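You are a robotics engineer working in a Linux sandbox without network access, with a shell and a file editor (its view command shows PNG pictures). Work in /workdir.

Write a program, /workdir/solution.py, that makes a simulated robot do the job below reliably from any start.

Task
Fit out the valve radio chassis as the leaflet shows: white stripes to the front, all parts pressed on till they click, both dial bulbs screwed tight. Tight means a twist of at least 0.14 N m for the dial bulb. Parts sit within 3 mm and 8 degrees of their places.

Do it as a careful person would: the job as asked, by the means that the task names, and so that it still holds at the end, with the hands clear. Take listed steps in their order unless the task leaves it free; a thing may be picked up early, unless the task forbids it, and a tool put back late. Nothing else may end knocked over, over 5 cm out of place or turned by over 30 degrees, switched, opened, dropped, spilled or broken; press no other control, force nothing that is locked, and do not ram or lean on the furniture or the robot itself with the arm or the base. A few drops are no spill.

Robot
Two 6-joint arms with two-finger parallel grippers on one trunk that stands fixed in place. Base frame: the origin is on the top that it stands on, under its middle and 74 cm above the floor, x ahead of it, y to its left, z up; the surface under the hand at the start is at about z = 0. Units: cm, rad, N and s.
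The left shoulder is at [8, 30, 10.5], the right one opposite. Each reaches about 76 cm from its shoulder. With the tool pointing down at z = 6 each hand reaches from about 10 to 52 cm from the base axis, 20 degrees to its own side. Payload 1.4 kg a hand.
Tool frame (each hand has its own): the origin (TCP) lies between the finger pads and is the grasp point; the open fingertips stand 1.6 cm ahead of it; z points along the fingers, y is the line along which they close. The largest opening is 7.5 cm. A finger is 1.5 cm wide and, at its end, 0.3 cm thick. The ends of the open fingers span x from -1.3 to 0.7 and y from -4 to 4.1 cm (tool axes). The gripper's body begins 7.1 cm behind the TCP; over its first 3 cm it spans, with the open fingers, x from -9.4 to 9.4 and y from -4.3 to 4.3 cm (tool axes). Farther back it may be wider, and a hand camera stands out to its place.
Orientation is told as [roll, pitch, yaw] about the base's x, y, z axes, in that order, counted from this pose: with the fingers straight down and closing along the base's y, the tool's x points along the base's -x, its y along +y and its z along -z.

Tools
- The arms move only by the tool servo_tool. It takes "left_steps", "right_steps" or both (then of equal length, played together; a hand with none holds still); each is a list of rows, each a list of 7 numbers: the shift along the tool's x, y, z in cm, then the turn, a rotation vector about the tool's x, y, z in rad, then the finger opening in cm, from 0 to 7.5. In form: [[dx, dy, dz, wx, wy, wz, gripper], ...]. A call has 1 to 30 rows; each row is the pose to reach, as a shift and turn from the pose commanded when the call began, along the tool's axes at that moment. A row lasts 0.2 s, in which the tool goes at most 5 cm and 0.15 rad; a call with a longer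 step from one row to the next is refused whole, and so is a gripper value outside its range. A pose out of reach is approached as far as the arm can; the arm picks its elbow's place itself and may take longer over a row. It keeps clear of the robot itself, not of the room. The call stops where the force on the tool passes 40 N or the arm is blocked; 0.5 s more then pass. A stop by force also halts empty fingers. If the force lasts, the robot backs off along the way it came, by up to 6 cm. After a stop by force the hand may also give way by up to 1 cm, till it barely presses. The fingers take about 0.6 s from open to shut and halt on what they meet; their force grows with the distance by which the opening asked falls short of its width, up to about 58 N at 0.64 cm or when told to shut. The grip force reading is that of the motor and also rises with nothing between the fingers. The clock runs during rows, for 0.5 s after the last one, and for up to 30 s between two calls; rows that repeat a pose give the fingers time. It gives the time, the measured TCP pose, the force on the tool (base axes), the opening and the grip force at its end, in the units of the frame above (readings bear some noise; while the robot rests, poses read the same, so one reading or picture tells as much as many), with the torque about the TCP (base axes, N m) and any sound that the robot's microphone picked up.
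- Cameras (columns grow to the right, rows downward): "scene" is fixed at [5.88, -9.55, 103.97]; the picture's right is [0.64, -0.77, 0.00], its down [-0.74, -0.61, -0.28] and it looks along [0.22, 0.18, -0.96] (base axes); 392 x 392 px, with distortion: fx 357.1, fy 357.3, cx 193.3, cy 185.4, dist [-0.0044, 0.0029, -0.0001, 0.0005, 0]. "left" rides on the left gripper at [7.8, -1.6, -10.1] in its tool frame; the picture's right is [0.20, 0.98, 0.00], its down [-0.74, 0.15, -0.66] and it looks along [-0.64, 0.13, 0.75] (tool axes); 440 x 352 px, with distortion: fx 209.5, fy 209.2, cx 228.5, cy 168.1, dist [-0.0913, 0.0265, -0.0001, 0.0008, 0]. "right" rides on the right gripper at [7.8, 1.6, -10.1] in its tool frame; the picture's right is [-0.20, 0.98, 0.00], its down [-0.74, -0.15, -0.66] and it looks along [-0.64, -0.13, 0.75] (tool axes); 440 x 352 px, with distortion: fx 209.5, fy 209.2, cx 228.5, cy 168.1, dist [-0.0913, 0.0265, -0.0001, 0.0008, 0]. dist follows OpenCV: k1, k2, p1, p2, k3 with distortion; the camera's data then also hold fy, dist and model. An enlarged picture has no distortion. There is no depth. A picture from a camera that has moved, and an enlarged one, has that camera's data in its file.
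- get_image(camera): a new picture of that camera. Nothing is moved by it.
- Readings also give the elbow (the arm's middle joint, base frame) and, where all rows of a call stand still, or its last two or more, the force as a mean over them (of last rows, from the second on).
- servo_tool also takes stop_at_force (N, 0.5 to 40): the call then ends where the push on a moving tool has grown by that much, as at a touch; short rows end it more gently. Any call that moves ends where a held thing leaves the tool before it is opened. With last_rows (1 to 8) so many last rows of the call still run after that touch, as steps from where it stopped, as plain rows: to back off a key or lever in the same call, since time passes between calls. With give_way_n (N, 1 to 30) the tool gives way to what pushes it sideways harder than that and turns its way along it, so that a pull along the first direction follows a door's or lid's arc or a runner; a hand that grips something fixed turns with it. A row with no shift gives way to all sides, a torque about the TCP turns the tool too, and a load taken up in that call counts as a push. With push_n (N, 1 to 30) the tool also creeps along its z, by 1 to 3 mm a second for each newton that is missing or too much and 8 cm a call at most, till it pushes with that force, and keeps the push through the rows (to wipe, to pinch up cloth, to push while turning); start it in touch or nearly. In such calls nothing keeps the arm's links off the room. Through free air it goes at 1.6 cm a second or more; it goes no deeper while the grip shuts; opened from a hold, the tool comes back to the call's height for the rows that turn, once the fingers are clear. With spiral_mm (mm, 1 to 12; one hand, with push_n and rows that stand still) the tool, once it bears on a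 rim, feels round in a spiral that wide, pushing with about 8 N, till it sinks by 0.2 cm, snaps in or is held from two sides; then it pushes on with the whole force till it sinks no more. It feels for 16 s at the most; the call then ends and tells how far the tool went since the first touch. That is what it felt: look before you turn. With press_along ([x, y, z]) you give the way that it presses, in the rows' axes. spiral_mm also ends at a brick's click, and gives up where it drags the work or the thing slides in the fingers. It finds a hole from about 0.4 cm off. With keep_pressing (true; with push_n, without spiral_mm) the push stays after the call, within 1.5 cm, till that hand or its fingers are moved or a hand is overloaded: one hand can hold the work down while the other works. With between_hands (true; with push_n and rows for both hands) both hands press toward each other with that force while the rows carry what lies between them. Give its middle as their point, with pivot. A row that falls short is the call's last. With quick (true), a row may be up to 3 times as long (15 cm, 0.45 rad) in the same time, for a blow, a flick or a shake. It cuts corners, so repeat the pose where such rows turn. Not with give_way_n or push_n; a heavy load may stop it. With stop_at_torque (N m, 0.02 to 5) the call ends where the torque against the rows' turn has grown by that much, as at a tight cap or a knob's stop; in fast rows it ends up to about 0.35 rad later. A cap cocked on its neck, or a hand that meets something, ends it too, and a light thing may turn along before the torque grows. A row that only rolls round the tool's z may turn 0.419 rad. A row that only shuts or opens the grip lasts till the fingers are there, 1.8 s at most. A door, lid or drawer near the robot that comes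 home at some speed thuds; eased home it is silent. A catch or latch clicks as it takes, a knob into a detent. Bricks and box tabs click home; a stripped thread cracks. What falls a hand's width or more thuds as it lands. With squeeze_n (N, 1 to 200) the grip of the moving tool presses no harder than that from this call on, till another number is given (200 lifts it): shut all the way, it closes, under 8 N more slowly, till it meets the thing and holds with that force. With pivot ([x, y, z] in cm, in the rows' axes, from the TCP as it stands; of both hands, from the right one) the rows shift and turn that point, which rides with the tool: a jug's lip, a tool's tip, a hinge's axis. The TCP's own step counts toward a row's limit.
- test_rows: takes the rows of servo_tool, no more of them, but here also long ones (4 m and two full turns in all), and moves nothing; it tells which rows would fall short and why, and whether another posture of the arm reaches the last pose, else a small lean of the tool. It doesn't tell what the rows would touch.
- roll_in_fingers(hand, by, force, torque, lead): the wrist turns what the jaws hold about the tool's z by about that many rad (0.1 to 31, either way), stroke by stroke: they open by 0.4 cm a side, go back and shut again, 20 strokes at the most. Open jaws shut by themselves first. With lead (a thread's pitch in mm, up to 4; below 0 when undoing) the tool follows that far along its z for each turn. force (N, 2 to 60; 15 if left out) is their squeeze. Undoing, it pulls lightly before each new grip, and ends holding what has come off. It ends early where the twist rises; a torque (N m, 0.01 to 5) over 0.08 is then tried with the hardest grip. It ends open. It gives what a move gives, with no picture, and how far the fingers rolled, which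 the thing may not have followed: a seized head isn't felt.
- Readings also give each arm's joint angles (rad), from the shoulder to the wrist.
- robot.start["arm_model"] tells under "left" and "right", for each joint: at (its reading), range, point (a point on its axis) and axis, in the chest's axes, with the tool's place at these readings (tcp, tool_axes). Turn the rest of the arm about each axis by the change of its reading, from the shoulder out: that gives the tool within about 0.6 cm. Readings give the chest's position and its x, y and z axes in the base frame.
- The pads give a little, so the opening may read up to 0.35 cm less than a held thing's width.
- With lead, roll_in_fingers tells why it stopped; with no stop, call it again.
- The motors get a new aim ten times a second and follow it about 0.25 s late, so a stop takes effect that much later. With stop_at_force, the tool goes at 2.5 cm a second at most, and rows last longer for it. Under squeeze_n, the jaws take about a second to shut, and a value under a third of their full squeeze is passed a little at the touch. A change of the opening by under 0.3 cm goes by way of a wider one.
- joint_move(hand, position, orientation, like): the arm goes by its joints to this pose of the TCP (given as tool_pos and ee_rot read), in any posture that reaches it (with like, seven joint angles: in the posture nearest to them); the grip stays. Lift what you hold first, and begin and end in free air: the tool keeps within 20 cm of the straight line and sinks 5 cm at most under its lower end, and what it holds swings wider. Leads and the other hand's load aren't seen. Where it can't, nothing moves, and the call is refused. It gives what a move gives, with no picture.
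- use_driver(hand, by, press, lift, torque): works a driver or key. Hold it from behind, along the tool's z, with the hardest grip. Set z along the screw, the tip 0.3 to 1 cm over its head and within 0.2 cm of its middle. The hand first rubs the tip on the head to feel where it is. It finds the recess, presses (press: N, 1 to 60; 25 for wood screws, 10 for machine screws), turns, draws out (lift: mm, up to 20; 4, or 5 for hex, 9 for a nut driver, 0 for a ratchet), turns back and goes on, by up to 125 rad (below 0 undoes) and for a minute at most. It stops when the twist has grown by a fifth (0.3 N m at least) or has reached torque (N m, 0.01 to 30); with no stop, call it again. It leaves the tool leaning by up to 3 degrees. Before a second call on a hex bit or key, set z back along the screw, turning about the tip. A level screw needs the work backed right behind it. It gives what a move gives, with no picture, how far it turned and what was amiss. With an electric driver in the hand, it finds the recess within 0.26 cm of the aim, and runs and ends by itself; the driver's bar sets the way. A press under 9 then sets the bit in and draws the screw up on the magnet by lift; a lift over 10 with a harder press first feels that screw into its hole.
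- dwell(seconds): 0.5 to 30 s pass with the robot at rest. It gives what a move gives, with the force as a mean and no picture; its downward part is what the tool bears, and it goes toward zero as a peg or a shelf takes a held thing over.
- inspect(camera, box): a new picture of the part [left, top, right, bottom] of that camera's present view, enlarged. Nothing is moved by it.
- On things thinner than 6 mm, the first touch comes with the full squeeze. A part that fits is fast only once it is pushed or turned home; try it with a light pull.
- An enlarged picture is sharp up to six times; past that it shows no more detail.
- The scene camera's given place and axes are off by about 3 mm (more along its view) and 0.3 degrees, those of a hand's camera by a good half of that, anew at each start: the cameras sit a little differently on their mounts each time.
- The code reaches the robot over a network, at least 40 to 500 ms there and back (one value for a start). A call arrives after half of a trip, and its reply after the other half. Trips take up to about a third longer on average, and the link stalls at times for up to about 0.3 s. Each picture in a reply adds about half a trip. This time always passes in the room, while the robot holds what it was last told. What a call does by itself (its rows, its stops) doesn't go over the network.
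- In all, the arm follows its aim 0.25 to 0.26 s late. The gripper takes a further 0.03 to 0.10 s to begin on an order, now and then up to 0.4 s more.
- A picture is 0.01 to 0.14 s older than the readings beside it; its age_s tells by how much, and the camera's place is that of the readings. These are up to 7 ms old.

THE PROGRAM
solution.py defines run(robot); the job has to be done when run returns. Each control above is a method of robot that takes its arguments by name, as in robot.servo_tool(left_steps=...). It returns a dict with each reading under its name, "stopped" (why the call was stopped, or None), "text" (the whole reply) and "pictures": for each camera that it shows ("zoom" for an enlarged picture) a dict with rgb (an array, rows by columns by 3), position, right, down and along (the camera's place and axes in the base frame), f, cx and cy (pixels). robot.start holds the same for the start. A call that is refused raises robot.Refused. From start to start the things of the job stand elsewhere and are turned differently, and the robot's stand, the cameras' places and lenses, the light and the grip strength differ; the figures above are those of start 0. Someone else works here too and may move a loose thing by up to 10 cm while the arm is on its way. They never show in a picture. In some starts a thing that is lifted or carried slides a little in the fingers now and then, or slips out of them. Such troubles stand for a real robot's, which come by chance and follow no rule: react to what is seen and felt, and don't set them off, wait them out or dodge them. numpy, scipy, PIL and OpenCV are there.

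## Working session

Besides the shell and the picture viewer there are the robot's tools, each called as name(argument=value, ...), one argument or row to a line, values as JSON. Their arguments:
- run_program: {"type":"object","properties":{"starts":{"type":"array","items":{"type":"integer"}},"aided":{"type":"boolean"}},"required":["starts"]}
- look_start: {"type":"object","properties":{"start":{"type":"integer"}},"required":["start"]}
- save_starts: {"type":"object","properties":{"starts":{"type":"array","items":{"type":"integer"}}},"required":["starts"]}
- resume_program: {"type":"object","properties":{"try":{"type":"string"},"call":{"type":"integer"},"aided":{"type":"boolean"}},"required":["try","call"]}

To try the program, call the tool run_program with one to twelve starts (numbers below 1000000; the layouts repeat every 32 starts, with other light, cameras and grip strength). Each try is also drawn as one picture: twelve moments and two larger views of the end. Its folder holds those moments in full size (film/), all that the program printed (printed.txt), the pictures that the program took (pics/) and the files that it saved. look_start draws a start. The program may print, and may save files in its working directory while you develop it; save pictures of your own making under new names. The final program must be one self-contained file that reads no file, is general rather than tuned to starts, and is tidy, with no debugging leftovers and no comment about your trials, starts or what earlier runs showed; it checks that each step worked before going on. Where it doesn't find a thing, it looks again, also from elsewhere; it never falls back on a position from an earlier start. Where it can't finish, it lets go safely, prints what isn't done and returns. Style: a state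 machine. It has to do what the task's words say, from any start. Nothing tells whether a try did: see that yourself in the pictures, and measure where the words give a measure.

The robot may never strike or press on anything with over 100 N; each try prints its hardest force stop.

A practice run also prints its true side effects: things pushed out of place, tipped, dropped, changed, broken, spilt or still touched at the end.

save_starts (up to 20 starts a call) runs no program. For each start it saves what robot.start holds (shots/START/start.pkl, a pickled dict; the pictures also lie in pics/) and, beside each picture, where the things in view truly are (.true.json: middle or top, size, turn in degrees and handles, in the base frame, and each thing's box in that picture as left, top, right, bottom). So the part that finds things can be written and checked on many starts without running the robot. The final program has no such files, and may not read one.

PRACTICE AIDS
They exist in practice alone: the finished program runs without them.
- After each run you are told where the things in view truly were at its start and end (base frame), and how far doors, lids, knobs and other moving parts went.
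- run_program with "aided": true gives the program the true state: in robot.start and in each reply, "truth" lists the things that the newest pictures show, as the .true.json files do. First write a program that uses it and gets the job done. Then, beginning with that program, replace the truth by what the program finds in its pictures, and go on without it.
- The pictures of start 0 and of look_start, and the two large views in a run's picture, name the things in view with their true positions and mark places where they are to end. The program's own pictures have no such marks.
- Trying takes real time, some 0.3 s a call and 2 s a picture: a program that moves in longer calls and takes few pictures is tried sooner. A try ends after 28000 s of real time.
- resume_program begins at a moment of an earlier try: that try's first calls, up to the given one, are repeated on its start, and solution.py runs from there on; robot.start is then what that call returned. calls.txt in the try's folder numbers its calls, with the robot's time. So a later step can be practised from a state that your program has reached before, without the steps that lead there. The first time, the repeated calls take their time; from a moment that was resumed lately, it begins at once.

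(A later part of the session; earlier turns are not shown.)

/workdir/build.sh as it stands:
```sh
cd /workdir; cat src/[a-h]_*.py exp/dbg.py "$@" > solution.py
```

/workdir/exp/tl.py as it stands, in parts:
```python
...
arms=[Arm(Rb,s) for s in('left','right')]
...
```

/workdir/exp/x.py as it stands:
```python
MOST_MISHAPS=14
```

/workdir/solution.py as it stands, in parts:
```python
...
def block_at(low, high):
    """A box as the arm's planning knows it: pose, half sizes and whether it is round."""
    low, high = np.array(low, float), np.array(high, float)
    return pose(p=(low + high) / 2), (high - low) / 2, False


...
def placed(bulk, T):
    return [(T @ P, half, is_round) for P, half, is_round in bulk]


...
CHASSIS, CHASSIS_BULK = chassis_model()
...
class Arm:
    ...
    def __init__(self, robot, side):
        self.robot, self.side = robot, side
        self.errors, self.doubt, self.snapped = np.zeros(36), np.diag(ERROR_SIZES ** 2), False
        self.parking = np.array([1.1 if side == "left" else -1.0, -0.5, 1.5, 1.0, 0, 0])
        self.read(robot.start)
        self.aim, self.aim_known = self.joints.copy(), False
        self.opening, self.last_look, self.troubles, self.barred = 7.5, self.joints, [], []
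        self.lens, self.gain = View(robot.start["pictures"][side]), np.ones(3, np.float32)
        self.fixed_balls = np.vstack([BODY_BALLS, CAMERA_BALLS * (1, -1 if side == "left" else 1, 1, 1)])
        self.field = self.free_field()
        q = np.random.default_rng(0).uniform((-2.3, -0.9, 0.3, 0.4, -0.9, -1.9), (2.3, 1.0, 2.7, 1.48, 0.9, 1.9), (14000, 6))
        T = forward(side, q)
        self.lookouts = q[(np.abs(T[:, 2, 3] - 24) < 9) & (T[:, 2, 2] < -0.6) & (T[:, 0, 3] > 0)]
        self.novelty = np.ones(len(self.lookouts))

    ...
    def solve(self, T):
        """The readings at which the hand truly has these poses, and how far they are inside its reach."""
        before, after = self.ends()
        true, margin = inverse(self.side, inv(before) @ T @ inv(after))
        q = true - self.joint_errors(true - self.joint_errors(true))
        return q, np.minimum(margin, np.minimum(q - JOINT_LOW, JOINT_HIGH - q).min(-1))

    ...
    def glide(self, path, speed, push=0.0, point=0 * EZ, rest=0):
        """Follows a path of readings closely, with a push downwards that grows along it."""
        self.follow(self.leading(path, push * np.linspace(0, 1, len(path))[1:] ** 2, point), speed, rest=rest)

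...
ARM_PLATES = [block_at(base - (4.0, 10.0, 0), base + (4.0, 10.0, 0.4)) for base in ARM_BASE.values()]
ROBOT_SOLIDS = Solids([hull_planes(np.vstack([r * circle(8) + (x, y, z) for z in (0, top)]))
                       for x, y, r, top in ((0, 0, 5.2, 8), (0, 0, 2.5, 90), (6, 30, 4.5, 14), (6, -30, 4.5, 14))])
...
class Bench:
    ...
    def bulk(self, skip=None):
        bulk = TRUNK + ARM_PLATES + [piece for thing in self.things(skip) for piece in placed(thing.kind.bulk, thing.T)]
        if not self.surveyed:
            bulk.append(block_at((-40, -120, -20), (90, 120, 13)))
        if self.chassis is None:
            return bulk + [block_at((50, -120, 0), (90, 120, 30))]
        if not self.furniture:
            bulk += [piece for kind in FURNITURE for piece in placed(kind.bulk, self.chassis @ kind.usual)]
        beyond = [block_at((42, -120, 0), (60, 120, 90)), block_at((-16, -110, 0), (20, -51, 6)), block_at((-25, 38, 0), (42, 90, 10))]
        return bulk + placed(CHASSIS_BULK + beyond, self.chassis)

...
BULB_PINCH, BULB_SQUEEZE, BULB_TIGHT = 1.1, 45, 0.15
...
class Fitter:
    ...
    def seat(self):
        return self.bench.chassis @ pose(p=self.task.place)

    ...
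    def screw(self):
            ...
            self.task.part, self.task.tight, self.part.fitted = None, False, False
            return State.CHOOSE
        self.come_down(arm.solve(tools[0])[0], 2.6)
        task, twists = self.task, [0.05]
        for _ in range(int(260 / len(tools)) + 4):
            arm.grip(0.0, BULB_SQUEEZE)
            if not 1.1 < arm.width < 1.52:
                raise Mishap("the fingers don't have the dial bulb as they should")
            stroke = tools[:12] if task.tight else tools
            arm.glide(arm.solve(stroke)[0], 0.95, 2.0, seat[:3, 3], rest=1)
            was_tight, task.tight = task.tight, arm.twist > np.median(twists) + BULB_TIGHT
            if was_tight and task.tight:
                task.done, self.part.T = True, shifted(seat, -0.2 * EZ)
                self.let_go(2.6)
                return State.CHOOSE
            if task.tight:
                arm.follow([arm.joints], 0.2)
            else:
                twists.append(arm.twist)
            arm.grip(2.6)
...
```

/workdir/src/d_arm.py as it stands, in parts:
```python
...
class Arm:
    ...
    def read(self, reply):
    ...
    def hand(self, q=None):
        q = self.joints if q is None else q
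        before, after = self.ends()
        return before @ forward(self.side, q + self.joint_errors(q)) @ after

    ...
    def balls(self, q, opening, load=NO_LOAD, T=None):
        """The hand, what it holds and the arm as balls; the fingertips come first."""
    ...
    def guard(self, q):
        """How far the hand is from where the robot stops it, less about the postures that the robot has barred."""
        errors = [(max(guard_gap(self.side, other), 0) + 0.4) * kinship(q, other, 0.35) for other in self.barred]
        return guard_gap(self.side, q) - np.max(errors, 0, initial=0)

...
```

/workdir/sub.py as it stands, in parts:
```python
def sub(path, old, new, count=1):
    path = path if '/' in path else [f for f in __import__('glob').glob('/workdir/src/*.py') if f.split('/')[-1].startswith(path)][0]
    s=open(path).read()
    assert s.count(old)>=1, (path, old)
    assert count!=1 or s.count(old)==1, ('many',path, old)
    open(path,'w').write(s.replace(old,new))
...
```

View /workdir/tmp/s.png

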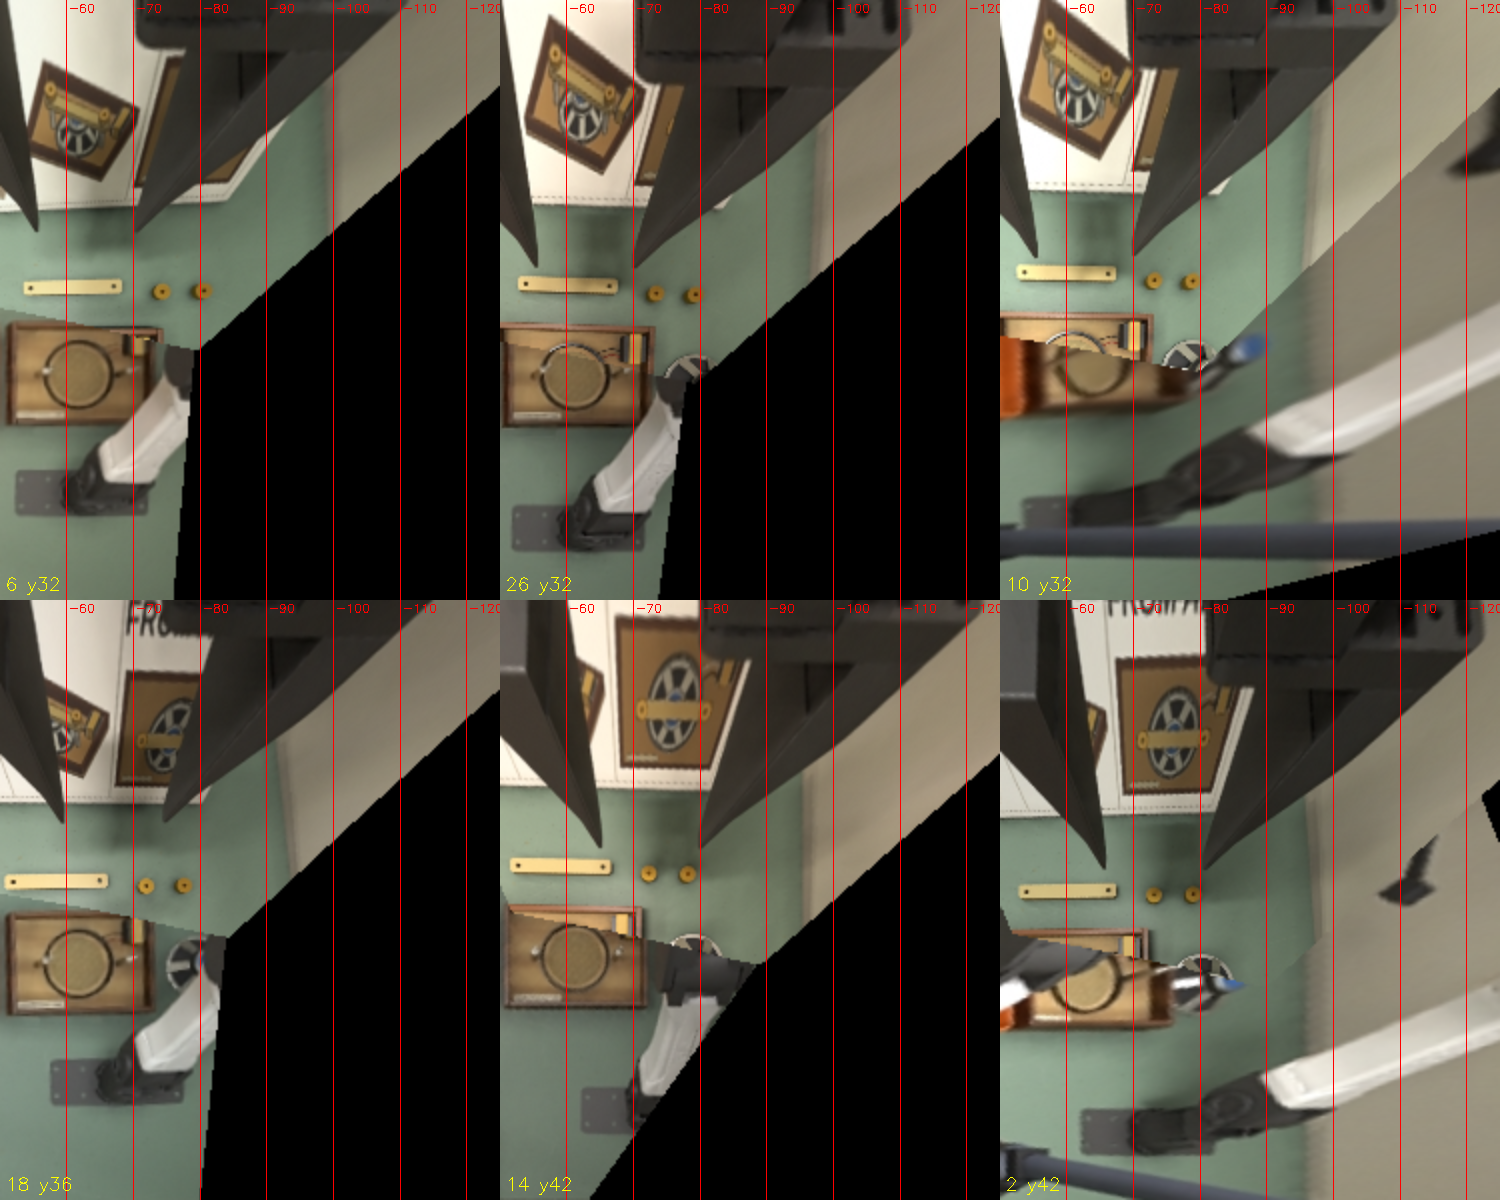

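```bash
cd /workdir && cat > exp/t106.py <<'E'
exec(open('/workdir/exp/tl.py').read())
a=arms[1]
for q0 in (-1,-0.7,-0.6,-0.5,-0.4,-0.3):
  for q1,q2,q3 in((-0.5,1.5,1.0),(-0.7,1.7,1.2)):
    q=np.array([q0,q1,q2,q3,0,0]); b=a.balls(q,7.5)
    print(q,a.hand(q)[:3,3].round(1),'ymin %.1f ymax %.1f zmin %.1f guard %.1f'%((b[:,1]-b[:,3]).min(),(b[:,1]+b[:,3]).max(),(b[:,2]-b[:,3]).min(),a.guard(q)))
E
python exp/t106.py; cat exp/t41.py; cat sub.py
```

```text
[-1.  -0.5  1.5  1.   0.   0. ] [ 20.4 -52.5  38. ] ymin -56.1 ymax -16.0 zmin 28.7 guard 15.8
[-1.  -0.7  1.7  1.2  0.   0. ] [ 16.4 -46.2  31.3] ymin -49.7 ymax -12.4 zmin 25.7 guard 10.0
[-0.7 -0.5  1.5  1.   0.   0. ] [ 26.4 -47.2  38. ] ymin -51.4 ymax -18.1 zmin 28.7 guard 15.8
[-0.7 -0.7  1.7  1.2  0.   0. ] [ 20.7 -42.4  31.3] ymin -47.1 ymax -15.3 zmin 25.7 guard 10.0
[-0.6 -0.5  1.5  1.   0.   0. ] [ 28.1 -45.1  38. ] ymin -49.4 ymax -19.0 zmin 28.7 guard 15.8
[-0.6 -0.7  1.7  1.2  0.   0. ] [ 21.9 -40.8  31.3] ymin -45.9 ymax -16.5 zmin 25.7 guard 10.0
[-0.5 -0.5  1.5  1.   0.   0. ] [ 29.5 -42.8  38. ] ymin -47.6 ymax -19.9 zmin 28.7 guard 15.8
[-0.5 -0.7  1.7  1.2  0.   0. ] [ 22.9 -39.2  31.3] ymin -44.6 ymax -17.8 zmin 25.7 guard 10.0
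[-0.4 -0.5  1.5  1.   0.   0. ] [ 30.6 -40.4  38. ] ymin -45.6 ymax -20.9 zmin 28.7 guard 15.8
[-0.4 -0.7  1.7  1.2  0.   0. ] [ 23.7 -37.5  31.3] ymin -43.2 ymax -19.2 zmin 25.7 guard 10.0
[-0.3 -0.5  1.5  1.   0.   0. ] [ 31.5 -37.9  38. ] ymin -43.5 ymax -21.9 zmin 28.7 guard 15.8
[-0.3 -0.7  1.7  1.2  0.   0. ] [ 24.3 -35.7  31.3] ymin -41.7 ymax -20.6 zmin 25.7 guard 10.0
exec(open('/workdir/exp/tl.py').read())
def descr(kind,g):
    G=grips_on(kind).tools[g]; return ('%.0f' if g<len(grips_on(kind).exact) else 'r%.0f')%(np.degrees(np.arccos(np.clip(-G[2,2],-1,1))))
for n in map(int,sys.argv[1:]):
    b=restore(pickle.load(open(f'tmp/bench{n}.pk','rb'))); rng=np.random.default_rng(n); out=[]; t00=time.process_time()
    for kind,place in [x for s in STEPS for x in s]:
        loose=[p for p in b.parts if p.kind is kind and not p.fitted]
        if not loose: out.append(kind.name+' missing'); continue
        seat=b.chassis@pose(p=place); p=min(loose,key=lambda p:np.linalg.norm(p.middle()-seat[:3,3])); log=''; p.T=levelled(kind,p.T)
        if kind.turns==1 and p.upright(): p.T=p.T@pose(rot_z(rng.uniform(0,6.3)))
        for a in arms: a.troubles=[]
        hop=0; final=False; first=None
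        while hop<5 and not final:
            p.stripe_seen=p.upright(); hop+=1
            rooms={a:Room(b.bulk(p)+o.bulk(o.parking)) for a,o in(arms,arms[::-1])}; full={a:Room(b.bulk()+o.bulk(o.parking)) for a,o in(arms,arms[::-1])}
            pl=Plan(p,seat,b,rooms); first=first or pl.cost; ok=False; G=pl.grips
            if pl.cost==np.inf: log+=' INF starts %d seats %d'%(len(pl.starts.key),len(pl.seats.key)); break
            for a,g in pl.picks():
                q=a.solve(p.T@G.tools[g])[0]; rungs,room=way_out(a,full[a],q,G.openings[g]); a.joints=a.parking.copy()
                if room>-.15 and route(a,full[a],rungs[-1],7.5) is not None: ok=True; break
                a.troubles.append(q); log+='w' if room<=-.15 else 'r'
            if not ok: continue
            a.joints=a.solve(shifted(p.T,(kind.lift+.2)*EZ)@G.tools[g])[0]; hold=inv(G.tools[g])
            for goal,final,plank in pl.goals(a,g):
                q=a.solve(shifted(goal,((kind.rise if final else kind.tail)+.6)*EZ)@G.tools[g])[0]
                if route(a,rooms[a],q,G.widths[g],moved_balls(hold,kind.balls)) is not None: p.T=goal; break
                a.troubles.append(q); log+='c'
            else: final=False; log+='B'; continue
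            log+=' %s%s%s'%(a.side[0].upper(),descr(kind,g),'' if final else '>'+('slot' if plank else 'T' if goal[2,3]>8 else 'P' if 2.5<goal[2,3]<3.1 else 'm'))
        p.T=seat; p.fitted=True
        if not final or first>5.5 or 'block' in kind.name and hop>1 or hop>2 or any(c in log.split(' ')[0] for c in 'wrc'): out.append(''.join(w[:3] for w in kind.name.split())+' %.0f'%first+log+('' if final else ' FAIL'))
    print(n,'%.0fs'%(time.process_time()-t00),*out,sep=' | ',flush=True)
def sub(path, old, new, count=1):
    path = path if '/' in path else [f for f in __import__('glob').glob('/workdir/src/*.py') if f.split('/')[-1].startswith(path)][0]
    s=open(path).read()
    assert s.count(old)>=1, (path, old)
    assert count!=1 or s.count(old)==1, ('many',path, old)
    open(path,'w').write(s.replace(old,new))
def redo(path, name, new):
    "replaces the def of that name"
    import re,glob
    path=[f for f in glob.glob('/workdir/src/*.py') if f.split('/')[-1].startswith(path)][0]
    s=open(path).read(); m=list(re.finditer(r'^( *)def %s\('%name,s,re.M)); assert len(m)==1,(name,len(m)); m=m[0]
    e=re.compile(r'\n\n+(?= {0,%d}\S)'%len(m.group(1))).search(s,m.start()); end=e.start() if e else len(s.rstrip('\n'))
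    open(path,'w').write(s[:m.start()]+new.strip('\n')+s[end:])
```

```bash
cd /workdir && cat > tmp/e109.py <<'E'
from sub import *
sub('d','1.1 if side == "left" else -1.0','1.1 if side == "left" else -0.45')
sub('f','''            return bulk + [block_at((50, -120, 0), (90, 120, 30))]''','''            return bulk + [block_at((50, -120, 0), (90, 120, 30)), block_at((-70, -120, 0), (90, -50, 120))]''')
sub('f','''        beyond = [block_at((42, -120, 0), (60, 120, 90)), block_at((-16, -110, 0), (20, -51, 6)), block_at((-25, 38, 0), (42, 90, 10))]
        return bulk + placed(CHASSIS_BULK + beyond, self.chassis)''','''        return bulk + placed(CHASSIS_BULK + WALLS + OTHER_WORK, self.chassis)''')
sub('f','''ROBOT_SOLIDS =''','''# As seen from the chassis: the room's corner, and what lies on either side of the kit.
WALLS = [block_at((42, -120, 0), (60, 120, 120)), block_at((-100, -130, 0), (60, -92, 120))]
OTHER_WORK = [block_at((-16, -110, 0), (20, -51, 6)), block_at((-25, 38, 0), (42, 90, 10))]
ROBOT_SOLIDS =''')
sub('h','''            stroke = tools[:12] if task.tight else tools
            arm.glide(arm.solve(stroke)[0], 0.95, 2.0, seat[:3, 3], rest=1)
            was_tight, task.tight = task.tight, arm.twist > np.median(twists) + BULB_TIGHT
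''','''            # Should the fingers slide off during a stroke, the next one is a short one that tests the twist.
            was_tight, task.tight = task.tight, True
            stroke = tools[:10] if was_tight else tools
            arm.glide(arm.solve(stroke)[0], 0.95, 2.0, seat[:3, 3], rest=1)
            task.tight = arm.twist > np.median(twists) + BULB_TIGHT
''')
E
PYTHONPATH=. python tmp/e109.py && sh build.sh exp/x.py && python lint.py solution.py; cat src/g_plan.py
```

```text
undefined set()
unknown attrs set()
unused ['__add__', '__getattr__', 'approach', 'calibrate', 'carry', 'check', 'choose', 'find_chassis', 'finish', 'insert', 'plan', 'press', 'recover', 'release', 'screw', 'set_down', 'survey']
long lines [685, 921, 1387, 1821, 2553, 2558, 2565, 2566, 2573, 2582, 2601, 2602, 2606, 2607, 2614, 2623, 2632, 2657]


# ---------------------------------------------------------------- how to take a part to its seat
LEANS = np.radians([0, 10, 20, 30, 40, 44, 48, 55, 70, 90, 110, 130, 138])
FINGER_PLAY, STOP_COST = 0.9, 1.5
SLACK = np.r_[np.full(TIP_BALLS, 0.12), np.full(2 * len(FINGER_BALLS) - TIP_BALLS, 0.25), np.full(len(BODY_BALLS) + 9, 0.6), 0.15]


class Grips:
    """Tool poses on a kind of part. The exact ones come first; the rough ones only serve to fetch it from where it lies."""

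    def __init__(self, kind):
        ways = [(lean, height, back) for lean in np.r_[LEANS, -LEANS[1:]] for height in kind.heights for back in kind.backs]
        count, period = len(kind.widths), len(kind.widths) // kind.turns
        way, azimuth = np.divmod(np.arange(len(ways) * count), count)
        lean, height, back = np.array(ways)[way].T
        exact = pose(rot_z(azimuth * 2 * np.pi / count) @ rot_y(-lean) @ TOOL_DOWN, np.outer(height, EZ)) @ pose(p=np.outer(-back, EZ))
        rough, widths, openings, costs = self.rough(kind)
        self.exact = np.arange(len(exact))
        self.tools = np.concatenate([exact, rough])
        self.pinches = np.r_[np.outer(height, EZ), rough[:, :3, 3]]
        self.widths = np.r_[kind.widths[azimuth], widths]
        self.openings = np.r_[kind.widths[azimuth] + FINGER_PLAY, openings]
        self.costs = np.r_[0.3 * (back - kind.backs[0]), costs]
        # Grips that the part's symmetry makes alike share a key.
        self.keys = np.r_[way * period + azimuth % period, len(ways) * period + np.arange(len(rough))]

    @staticmethod
    def rough(kind, count=9000):
        rng = np.random.default_rng(0)
        centres, across, widths = (np.array(column)[np.arange(count) % len(column)] for column in zip(*kind.pinches))
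        across = across * rng.choice([-1, 1], (count, 1))
        tilt, skew, cant, side = rng.uniform(-1, 1, (4, count)) * [[1.0], [0.45], [0.4], [0.3]]
        cant[(across[:, 2] != 0) | (kind.turns == 2)] *= 0.37
        back, play = rng.uniform(0.3, 1.35, count), rng.uniform(0.5, np.minimum(7.4 - widths, 2.0))
        upright = np.stack([np.cross(across, EX), across, np.tile(EX, (count, 1))], -1)
        R = upright @ rot(np.outer(cant, EX)) @ rot_z(skew) @ rot_y(tilt)
        tools = pose(R, centres) @ pose(p=np.c_[np.zeros(count), side, -back])
        own = Room(placed(kind.bulk, pose(p=20 * EZ)))
        gaps = own.clearance(moved_balls(shifted(tools, 20 * EZ), fingers_at(widths + play))).min(-1)
        costs = 0.6 + 1.5 * np.abs(skew) + 0.4 * back + np.exp(-np.maximum(gaps, 0) / 0.2) + 2 * (widths > 5)
        return (column[gaps > 0.12] for column in (tools, widths, widths + play, costs))


grips_on = lru_cache(None)(Grips)


class Holds:
    """All the ways in which the hands can hold a part at some places with some of its grips, each with its cost."""

    def __init__(self, kind, places, among, rise, rooms, push=0.0):
        grips = grips_on(kind)
        ups = places[:, 2, :3].astype(np.float32)
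        sideways, upward = (ups @ grips.tools[among, :3, axis].T.astype(np.float32) for axis in (1, 2))
        level = (np.abs(sideways) < 0.2) | (among >= len(grips.exact))
        free_below = (places[:, 2, 3:] > SOCKET_TOP) | (len(places) == 1)
        pairs = np.argwhere(level & (upward < np.where(free_below, -0.05, -0.55)))
        found = [np.zeros((0, 10))]
        for number, (arm, room) in enumerate(rooms.items()):
            for chunk in np.array_split(pairs, 1 + len(pairs) // 3000):
                place, grip = chunk[:, 0], among[chunk[:, 1]]
                tools = places[place] @ grips.tools[grip]
                near = inverse(arm.side, tools)[1] > -0.2
                place, grip, tools = place[near], grip[near], tools[near]
                q, margin = arm.solve(tools)
                margin = np.minimum(margin, arm.solve(shifted(tools, rise * EZ))[1])
                place, grip, tools, q, margin = (column[margin > 0.025] for column in (place, grip, tools, q, margin))
                gaps = arm.clearance(room, q, grips.openings[grip], T=shifted(tools, -0.015 * push * EZ)) - SLACK
                if push:
                    gaps[:, -1] = np.minimum(gaps[:, -1], arm.guard(q + arm.give(q, places[place, :3, 3], push)))
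                gap = gaps.min(-1)
                cost = (grips.costs[grip] + 0.9 * np.arccos(np.minimum(-tools[:, 2, 2], 1)) + 2 * np.abs(tools[:, 2, 1])
                        + 0.3 * np.abs(q[:, 4]) + 0.08 * np.abs(q[:, 5]) + np.exp(-margin / 0.08) + np.exp(-np.maximum(gap, -1) / 0.25)
                        + 4 * np.exp(-np.maximum(gaps[:, -1], -1) / 0.6) + arm.shyness(q)
                        + (3 if push else 0.5) * np.exp((0.5 - np.maximum(q[:, 2], 0.4)) / 0.15))
                found.append(np.c_[place, grip, np.full(len(q), number), cost, q][gap > -0.25])
        found = np.vstack(found)
        self.place, self.grip, self.arm = found[:, :3].T.astype(int)
        self.places, self.cost, self.q = places, found[:, 3], found[:, 4:]
        self.key, self.key_count = 2 * grips.keys[self.grip] + self.arm, 2 * grips.keys.max() + 2

    def least_by_key(self, costs):
        least = np.full(self.key_count, np.inf)
        np.minimum.at(least, self.key, costs)
        return least

    def least_by_place(self, costs):
        least = np.full(len(self.places), np.inf)
        np.minimum.at(least, self.place, costs)
        return least


def free_spots(part, bench, count=14):
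    """Open places on the mat, handy for both arms if may be."""
    cells = bench.cells(2.5)
    size = max(part.kind.radius, (part.kind.top + part.kind.tail) / 2) + 1.5
    inside = (apply(inv(bench.chassis), cells)[:, 1] < 34 - size) & (cells[:, 0] > size - 2) & (np.linalg.norm(cells, axis=1) > 14)
    cells = cells[inside & (bench.level(cells) == 0)] * (1, 1, 0)
    around = cells[:, None] + np.vstack([share * size * circle(12) for share in (0, 0.5, 1)]) + 1.2 * EZ
    cells = cells[Room(bench.bulk(part)).clearance(np.dstack([around, np.zeros(around.shape[:2])])).min(1) > 0.9]
    reach = np.array([np.linalg.norm(cells - base, axis=1) for base in ARM_BASE.values()])
    costs, spots = np.abs(reach - 34).min(0) + 0.3 * np.clip(reach.max(0) - 45, 0, 15), []
    while len(spots) < count and np.isfinite(costs.min(initial=np.inf)):
        spots.append(cells[np.argmin(costs)])
        costs[np.linalg.norm(cells - spots[-1], axis=1) < 5.5] = np.inf
    return np.array(spots).reshape(-1, 3)


def resting_places(part, bench, lying):
    """Poses in which the part can be put down, and for each the plank in whose holes it then sits, if any."""
    kind, spots, room = part.kind, free_spots(part, bench)[:, None], Room(bench.bulk(part))
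    turns = pose(rot_z(np.arange(6) * np.pi / 3))[:6 if kind.turns == 1 else 1]
    places = list(shifted(kind.rests(True) @ turns, spots).reshape(-1, 4, 4)) if kind.stands else []
    if lying:
        places += list(shifted(kind.rests(False), spots).reshape(-1, 4, 4))
    if kind in BLOCKS or lying and len(spots) < 6:
        # A part that lies high can be taken from low down, and so be stood up with less lean.
        size = (kind.top + kind.tail) / 2 + 0.9
        around = np.c_[np.vstack([share * size * circle(12) + EZ for share in (0.5, 1)]), np.zeros(24)]
        tops = [apply(thing.T, grid(-12, 12, 0, 0, 6, BOARD_TOP)) for thing in bench.furniture if thing.kind.top]
        for spot in np.vstack(tops + [apply(bench.chassis, (7.4, -13.0, TRANSFORMER_TOP))] * (kind in BLOCKS)):
            if room.clearance(np.r_[spot + 4 * EZ, 3.5]) > 0 and room.clearance(around + np.r_[spot, 0]).min() > 0.5:
                places += list(shifted(kind.rests(False), spot))
    planks = [None] * len(places)
    for plank in (thing for thing in bench.furniture if thing.kind is kind.holes[0]):
        for T in plank.T @ pose(p=[(x, y, BOARD_TOP) for x, y in kind.holes[1]]):
            if room.clearance(moved_balls(shifted(T, 0.4 * EZ), np.c_[kind.radius * circle(8) + EZ, np.zeros(8)])).min() > 0.3:
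                places, planks = places + list(T @ turns), planks + [plank] * len(turns)
    return np.array(places).reshape(-1, 4, 4), planks


class Plan:
    """Ways to take a part to its seat, at once or by putting it down between grips; with no seat, out of the way."""

    def __init__(self, part, seat, bench, rooms):
        self.part, self.seat, self.bench, self.rooms, self.arms = part, seat, bench, rooms, list(rooms)
        kind = part.kind
        self.grips = grips_on(kind)
        among = self.grips.exact if part.upright() else np.arange(len(self.grips.tools))
        self.starts = Holds(kind, part.T[None], among, kind.lift, rooms)
        self.seats = Holds(kind, np.reshape([] if seat is None else seat, (-1, 4, 4)), self.grips.exact, kind.rise + 0.4, rooms, 0.7 * kind.push)
        self.stops, self.planks, self.stop_costs = None, [], None
        self.direct = bool(kind.stripe is None or part.stripe_seen)
        self.finishing = self.seats.least_by_key(self.seats.cost)
        self.costs = self.starts.cost + (self.finishing[self.starts.key] if self.direct else np.inf)
        if len(self.costs) and self.costs.min() > 3.5:
            self.costs = np.minimum(self.costs, self.starts.cost + self.weigh_stops()[self.starts.key])
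        self.cost = self.costs.min(initial=np.inf)

    def weigh_stops(self):
        """For each way of holding: the least cost of going on by way of a stop."""
        kind, (places, self.planks) = self.part.kind, resting_places(self.part, self.bench, not self.part.upright())
        among = np.union1d(self.grips.exact, self.starts.grip[np.argsort(self.starts.cost)[:30]])
        stops = self.stops = Holds(kind, places, among, kind.lift, self.rooms)
        direct = (places[stops.place, 2, 2] > 0.7) | (kind.stripe is None)
        stopping = np.full(stops.key_count, np.inf)
        for _ in range(3):
            onward = np.minimum(np.where(direct, self.finishing[stops.key], np.inf), stopping[stops.key])
            value = stops.least_by_place(stops.cost + onward) if self.seat is not None else self.nuisance(places)
            self.stop_costs = stops.cost + STOP_COST + value[stops.place]
            stopping = stops.least_by_key(self.stop_costs)
        return stopping

    def nuisance(self, places):
        """How much the part would still be in the way at these places."""
        return 20 * np.exp(-np.linalg.norm(places[:, :2, 3] - self.part.T[:2, 3], axis=1) / 4) + 2 * (places[:, 2, 2] < 0.7)

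    def picks(self):
        """The best ways to take hold of the part, unlike one another: arm and number of the grip."""
        starts, costs = self.starts, self.costs.copy()
        for _ in range(min(np.isfinite(costs).sum(), 30)):
            k = np.argmin(costs)
            if costs[k] > self.cost + 3:
                return
            yield self.arms[starts.arm[k]], starts.grip[k]
            costs += 0.7 * kinship(starts.q, starts.q[k], 0.3) * (starts.arm == starts.arm[k])
            costs[k] = np.inf

    def goals(self, arm, grip):
        """The best poses to take the part to in this grip; each with whether it is the seat, and with its plank."""
        key, offers = 2 * self.grips.keys[grip] + self.arms.index(arm), []
        for holds in [self.seats] * self.direct + [self.stops] * (self.stops is not None):
            seated = holds is self.seats
            costs = holds.cost if seated else self.stop_costs
            for k in np.flatnonzero((holds.key == key) & np.isfinite(costs)):
                T = holds.places[holds.place[k]] @ self.grips.tools[holds.grip[k]] @ inv(self.grips.tools[grip])
                shyness = arm.shyness(arm.solve(T @ self.grips.tools[grip])[0]) if arm.troubles else 0
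                offers.append((costs[k] + shyness, T, seated, None if seated else self.planks[holds.place[k]]))
        return [offer[1:] for offer in sorted(offers, key=lambda offer: offer[0])[:12]]

    def refuges(self, arm, grip):
        """Poses in which the part can be put down in this grip, whatever may come next; told as goals are."""
        kind = self.part.kind
        places, planks = resting_places(self.part, self.bench, LIES[0] in USUAL[kind][2])
        holds = Holds(kind, places, np.array([grip]), kind.lift, {arm: self.rooms[arm]})
        for k in holds.place[np.argsort(holds.cost)[:6]]:
            yield places[k], False, planks[k]
```

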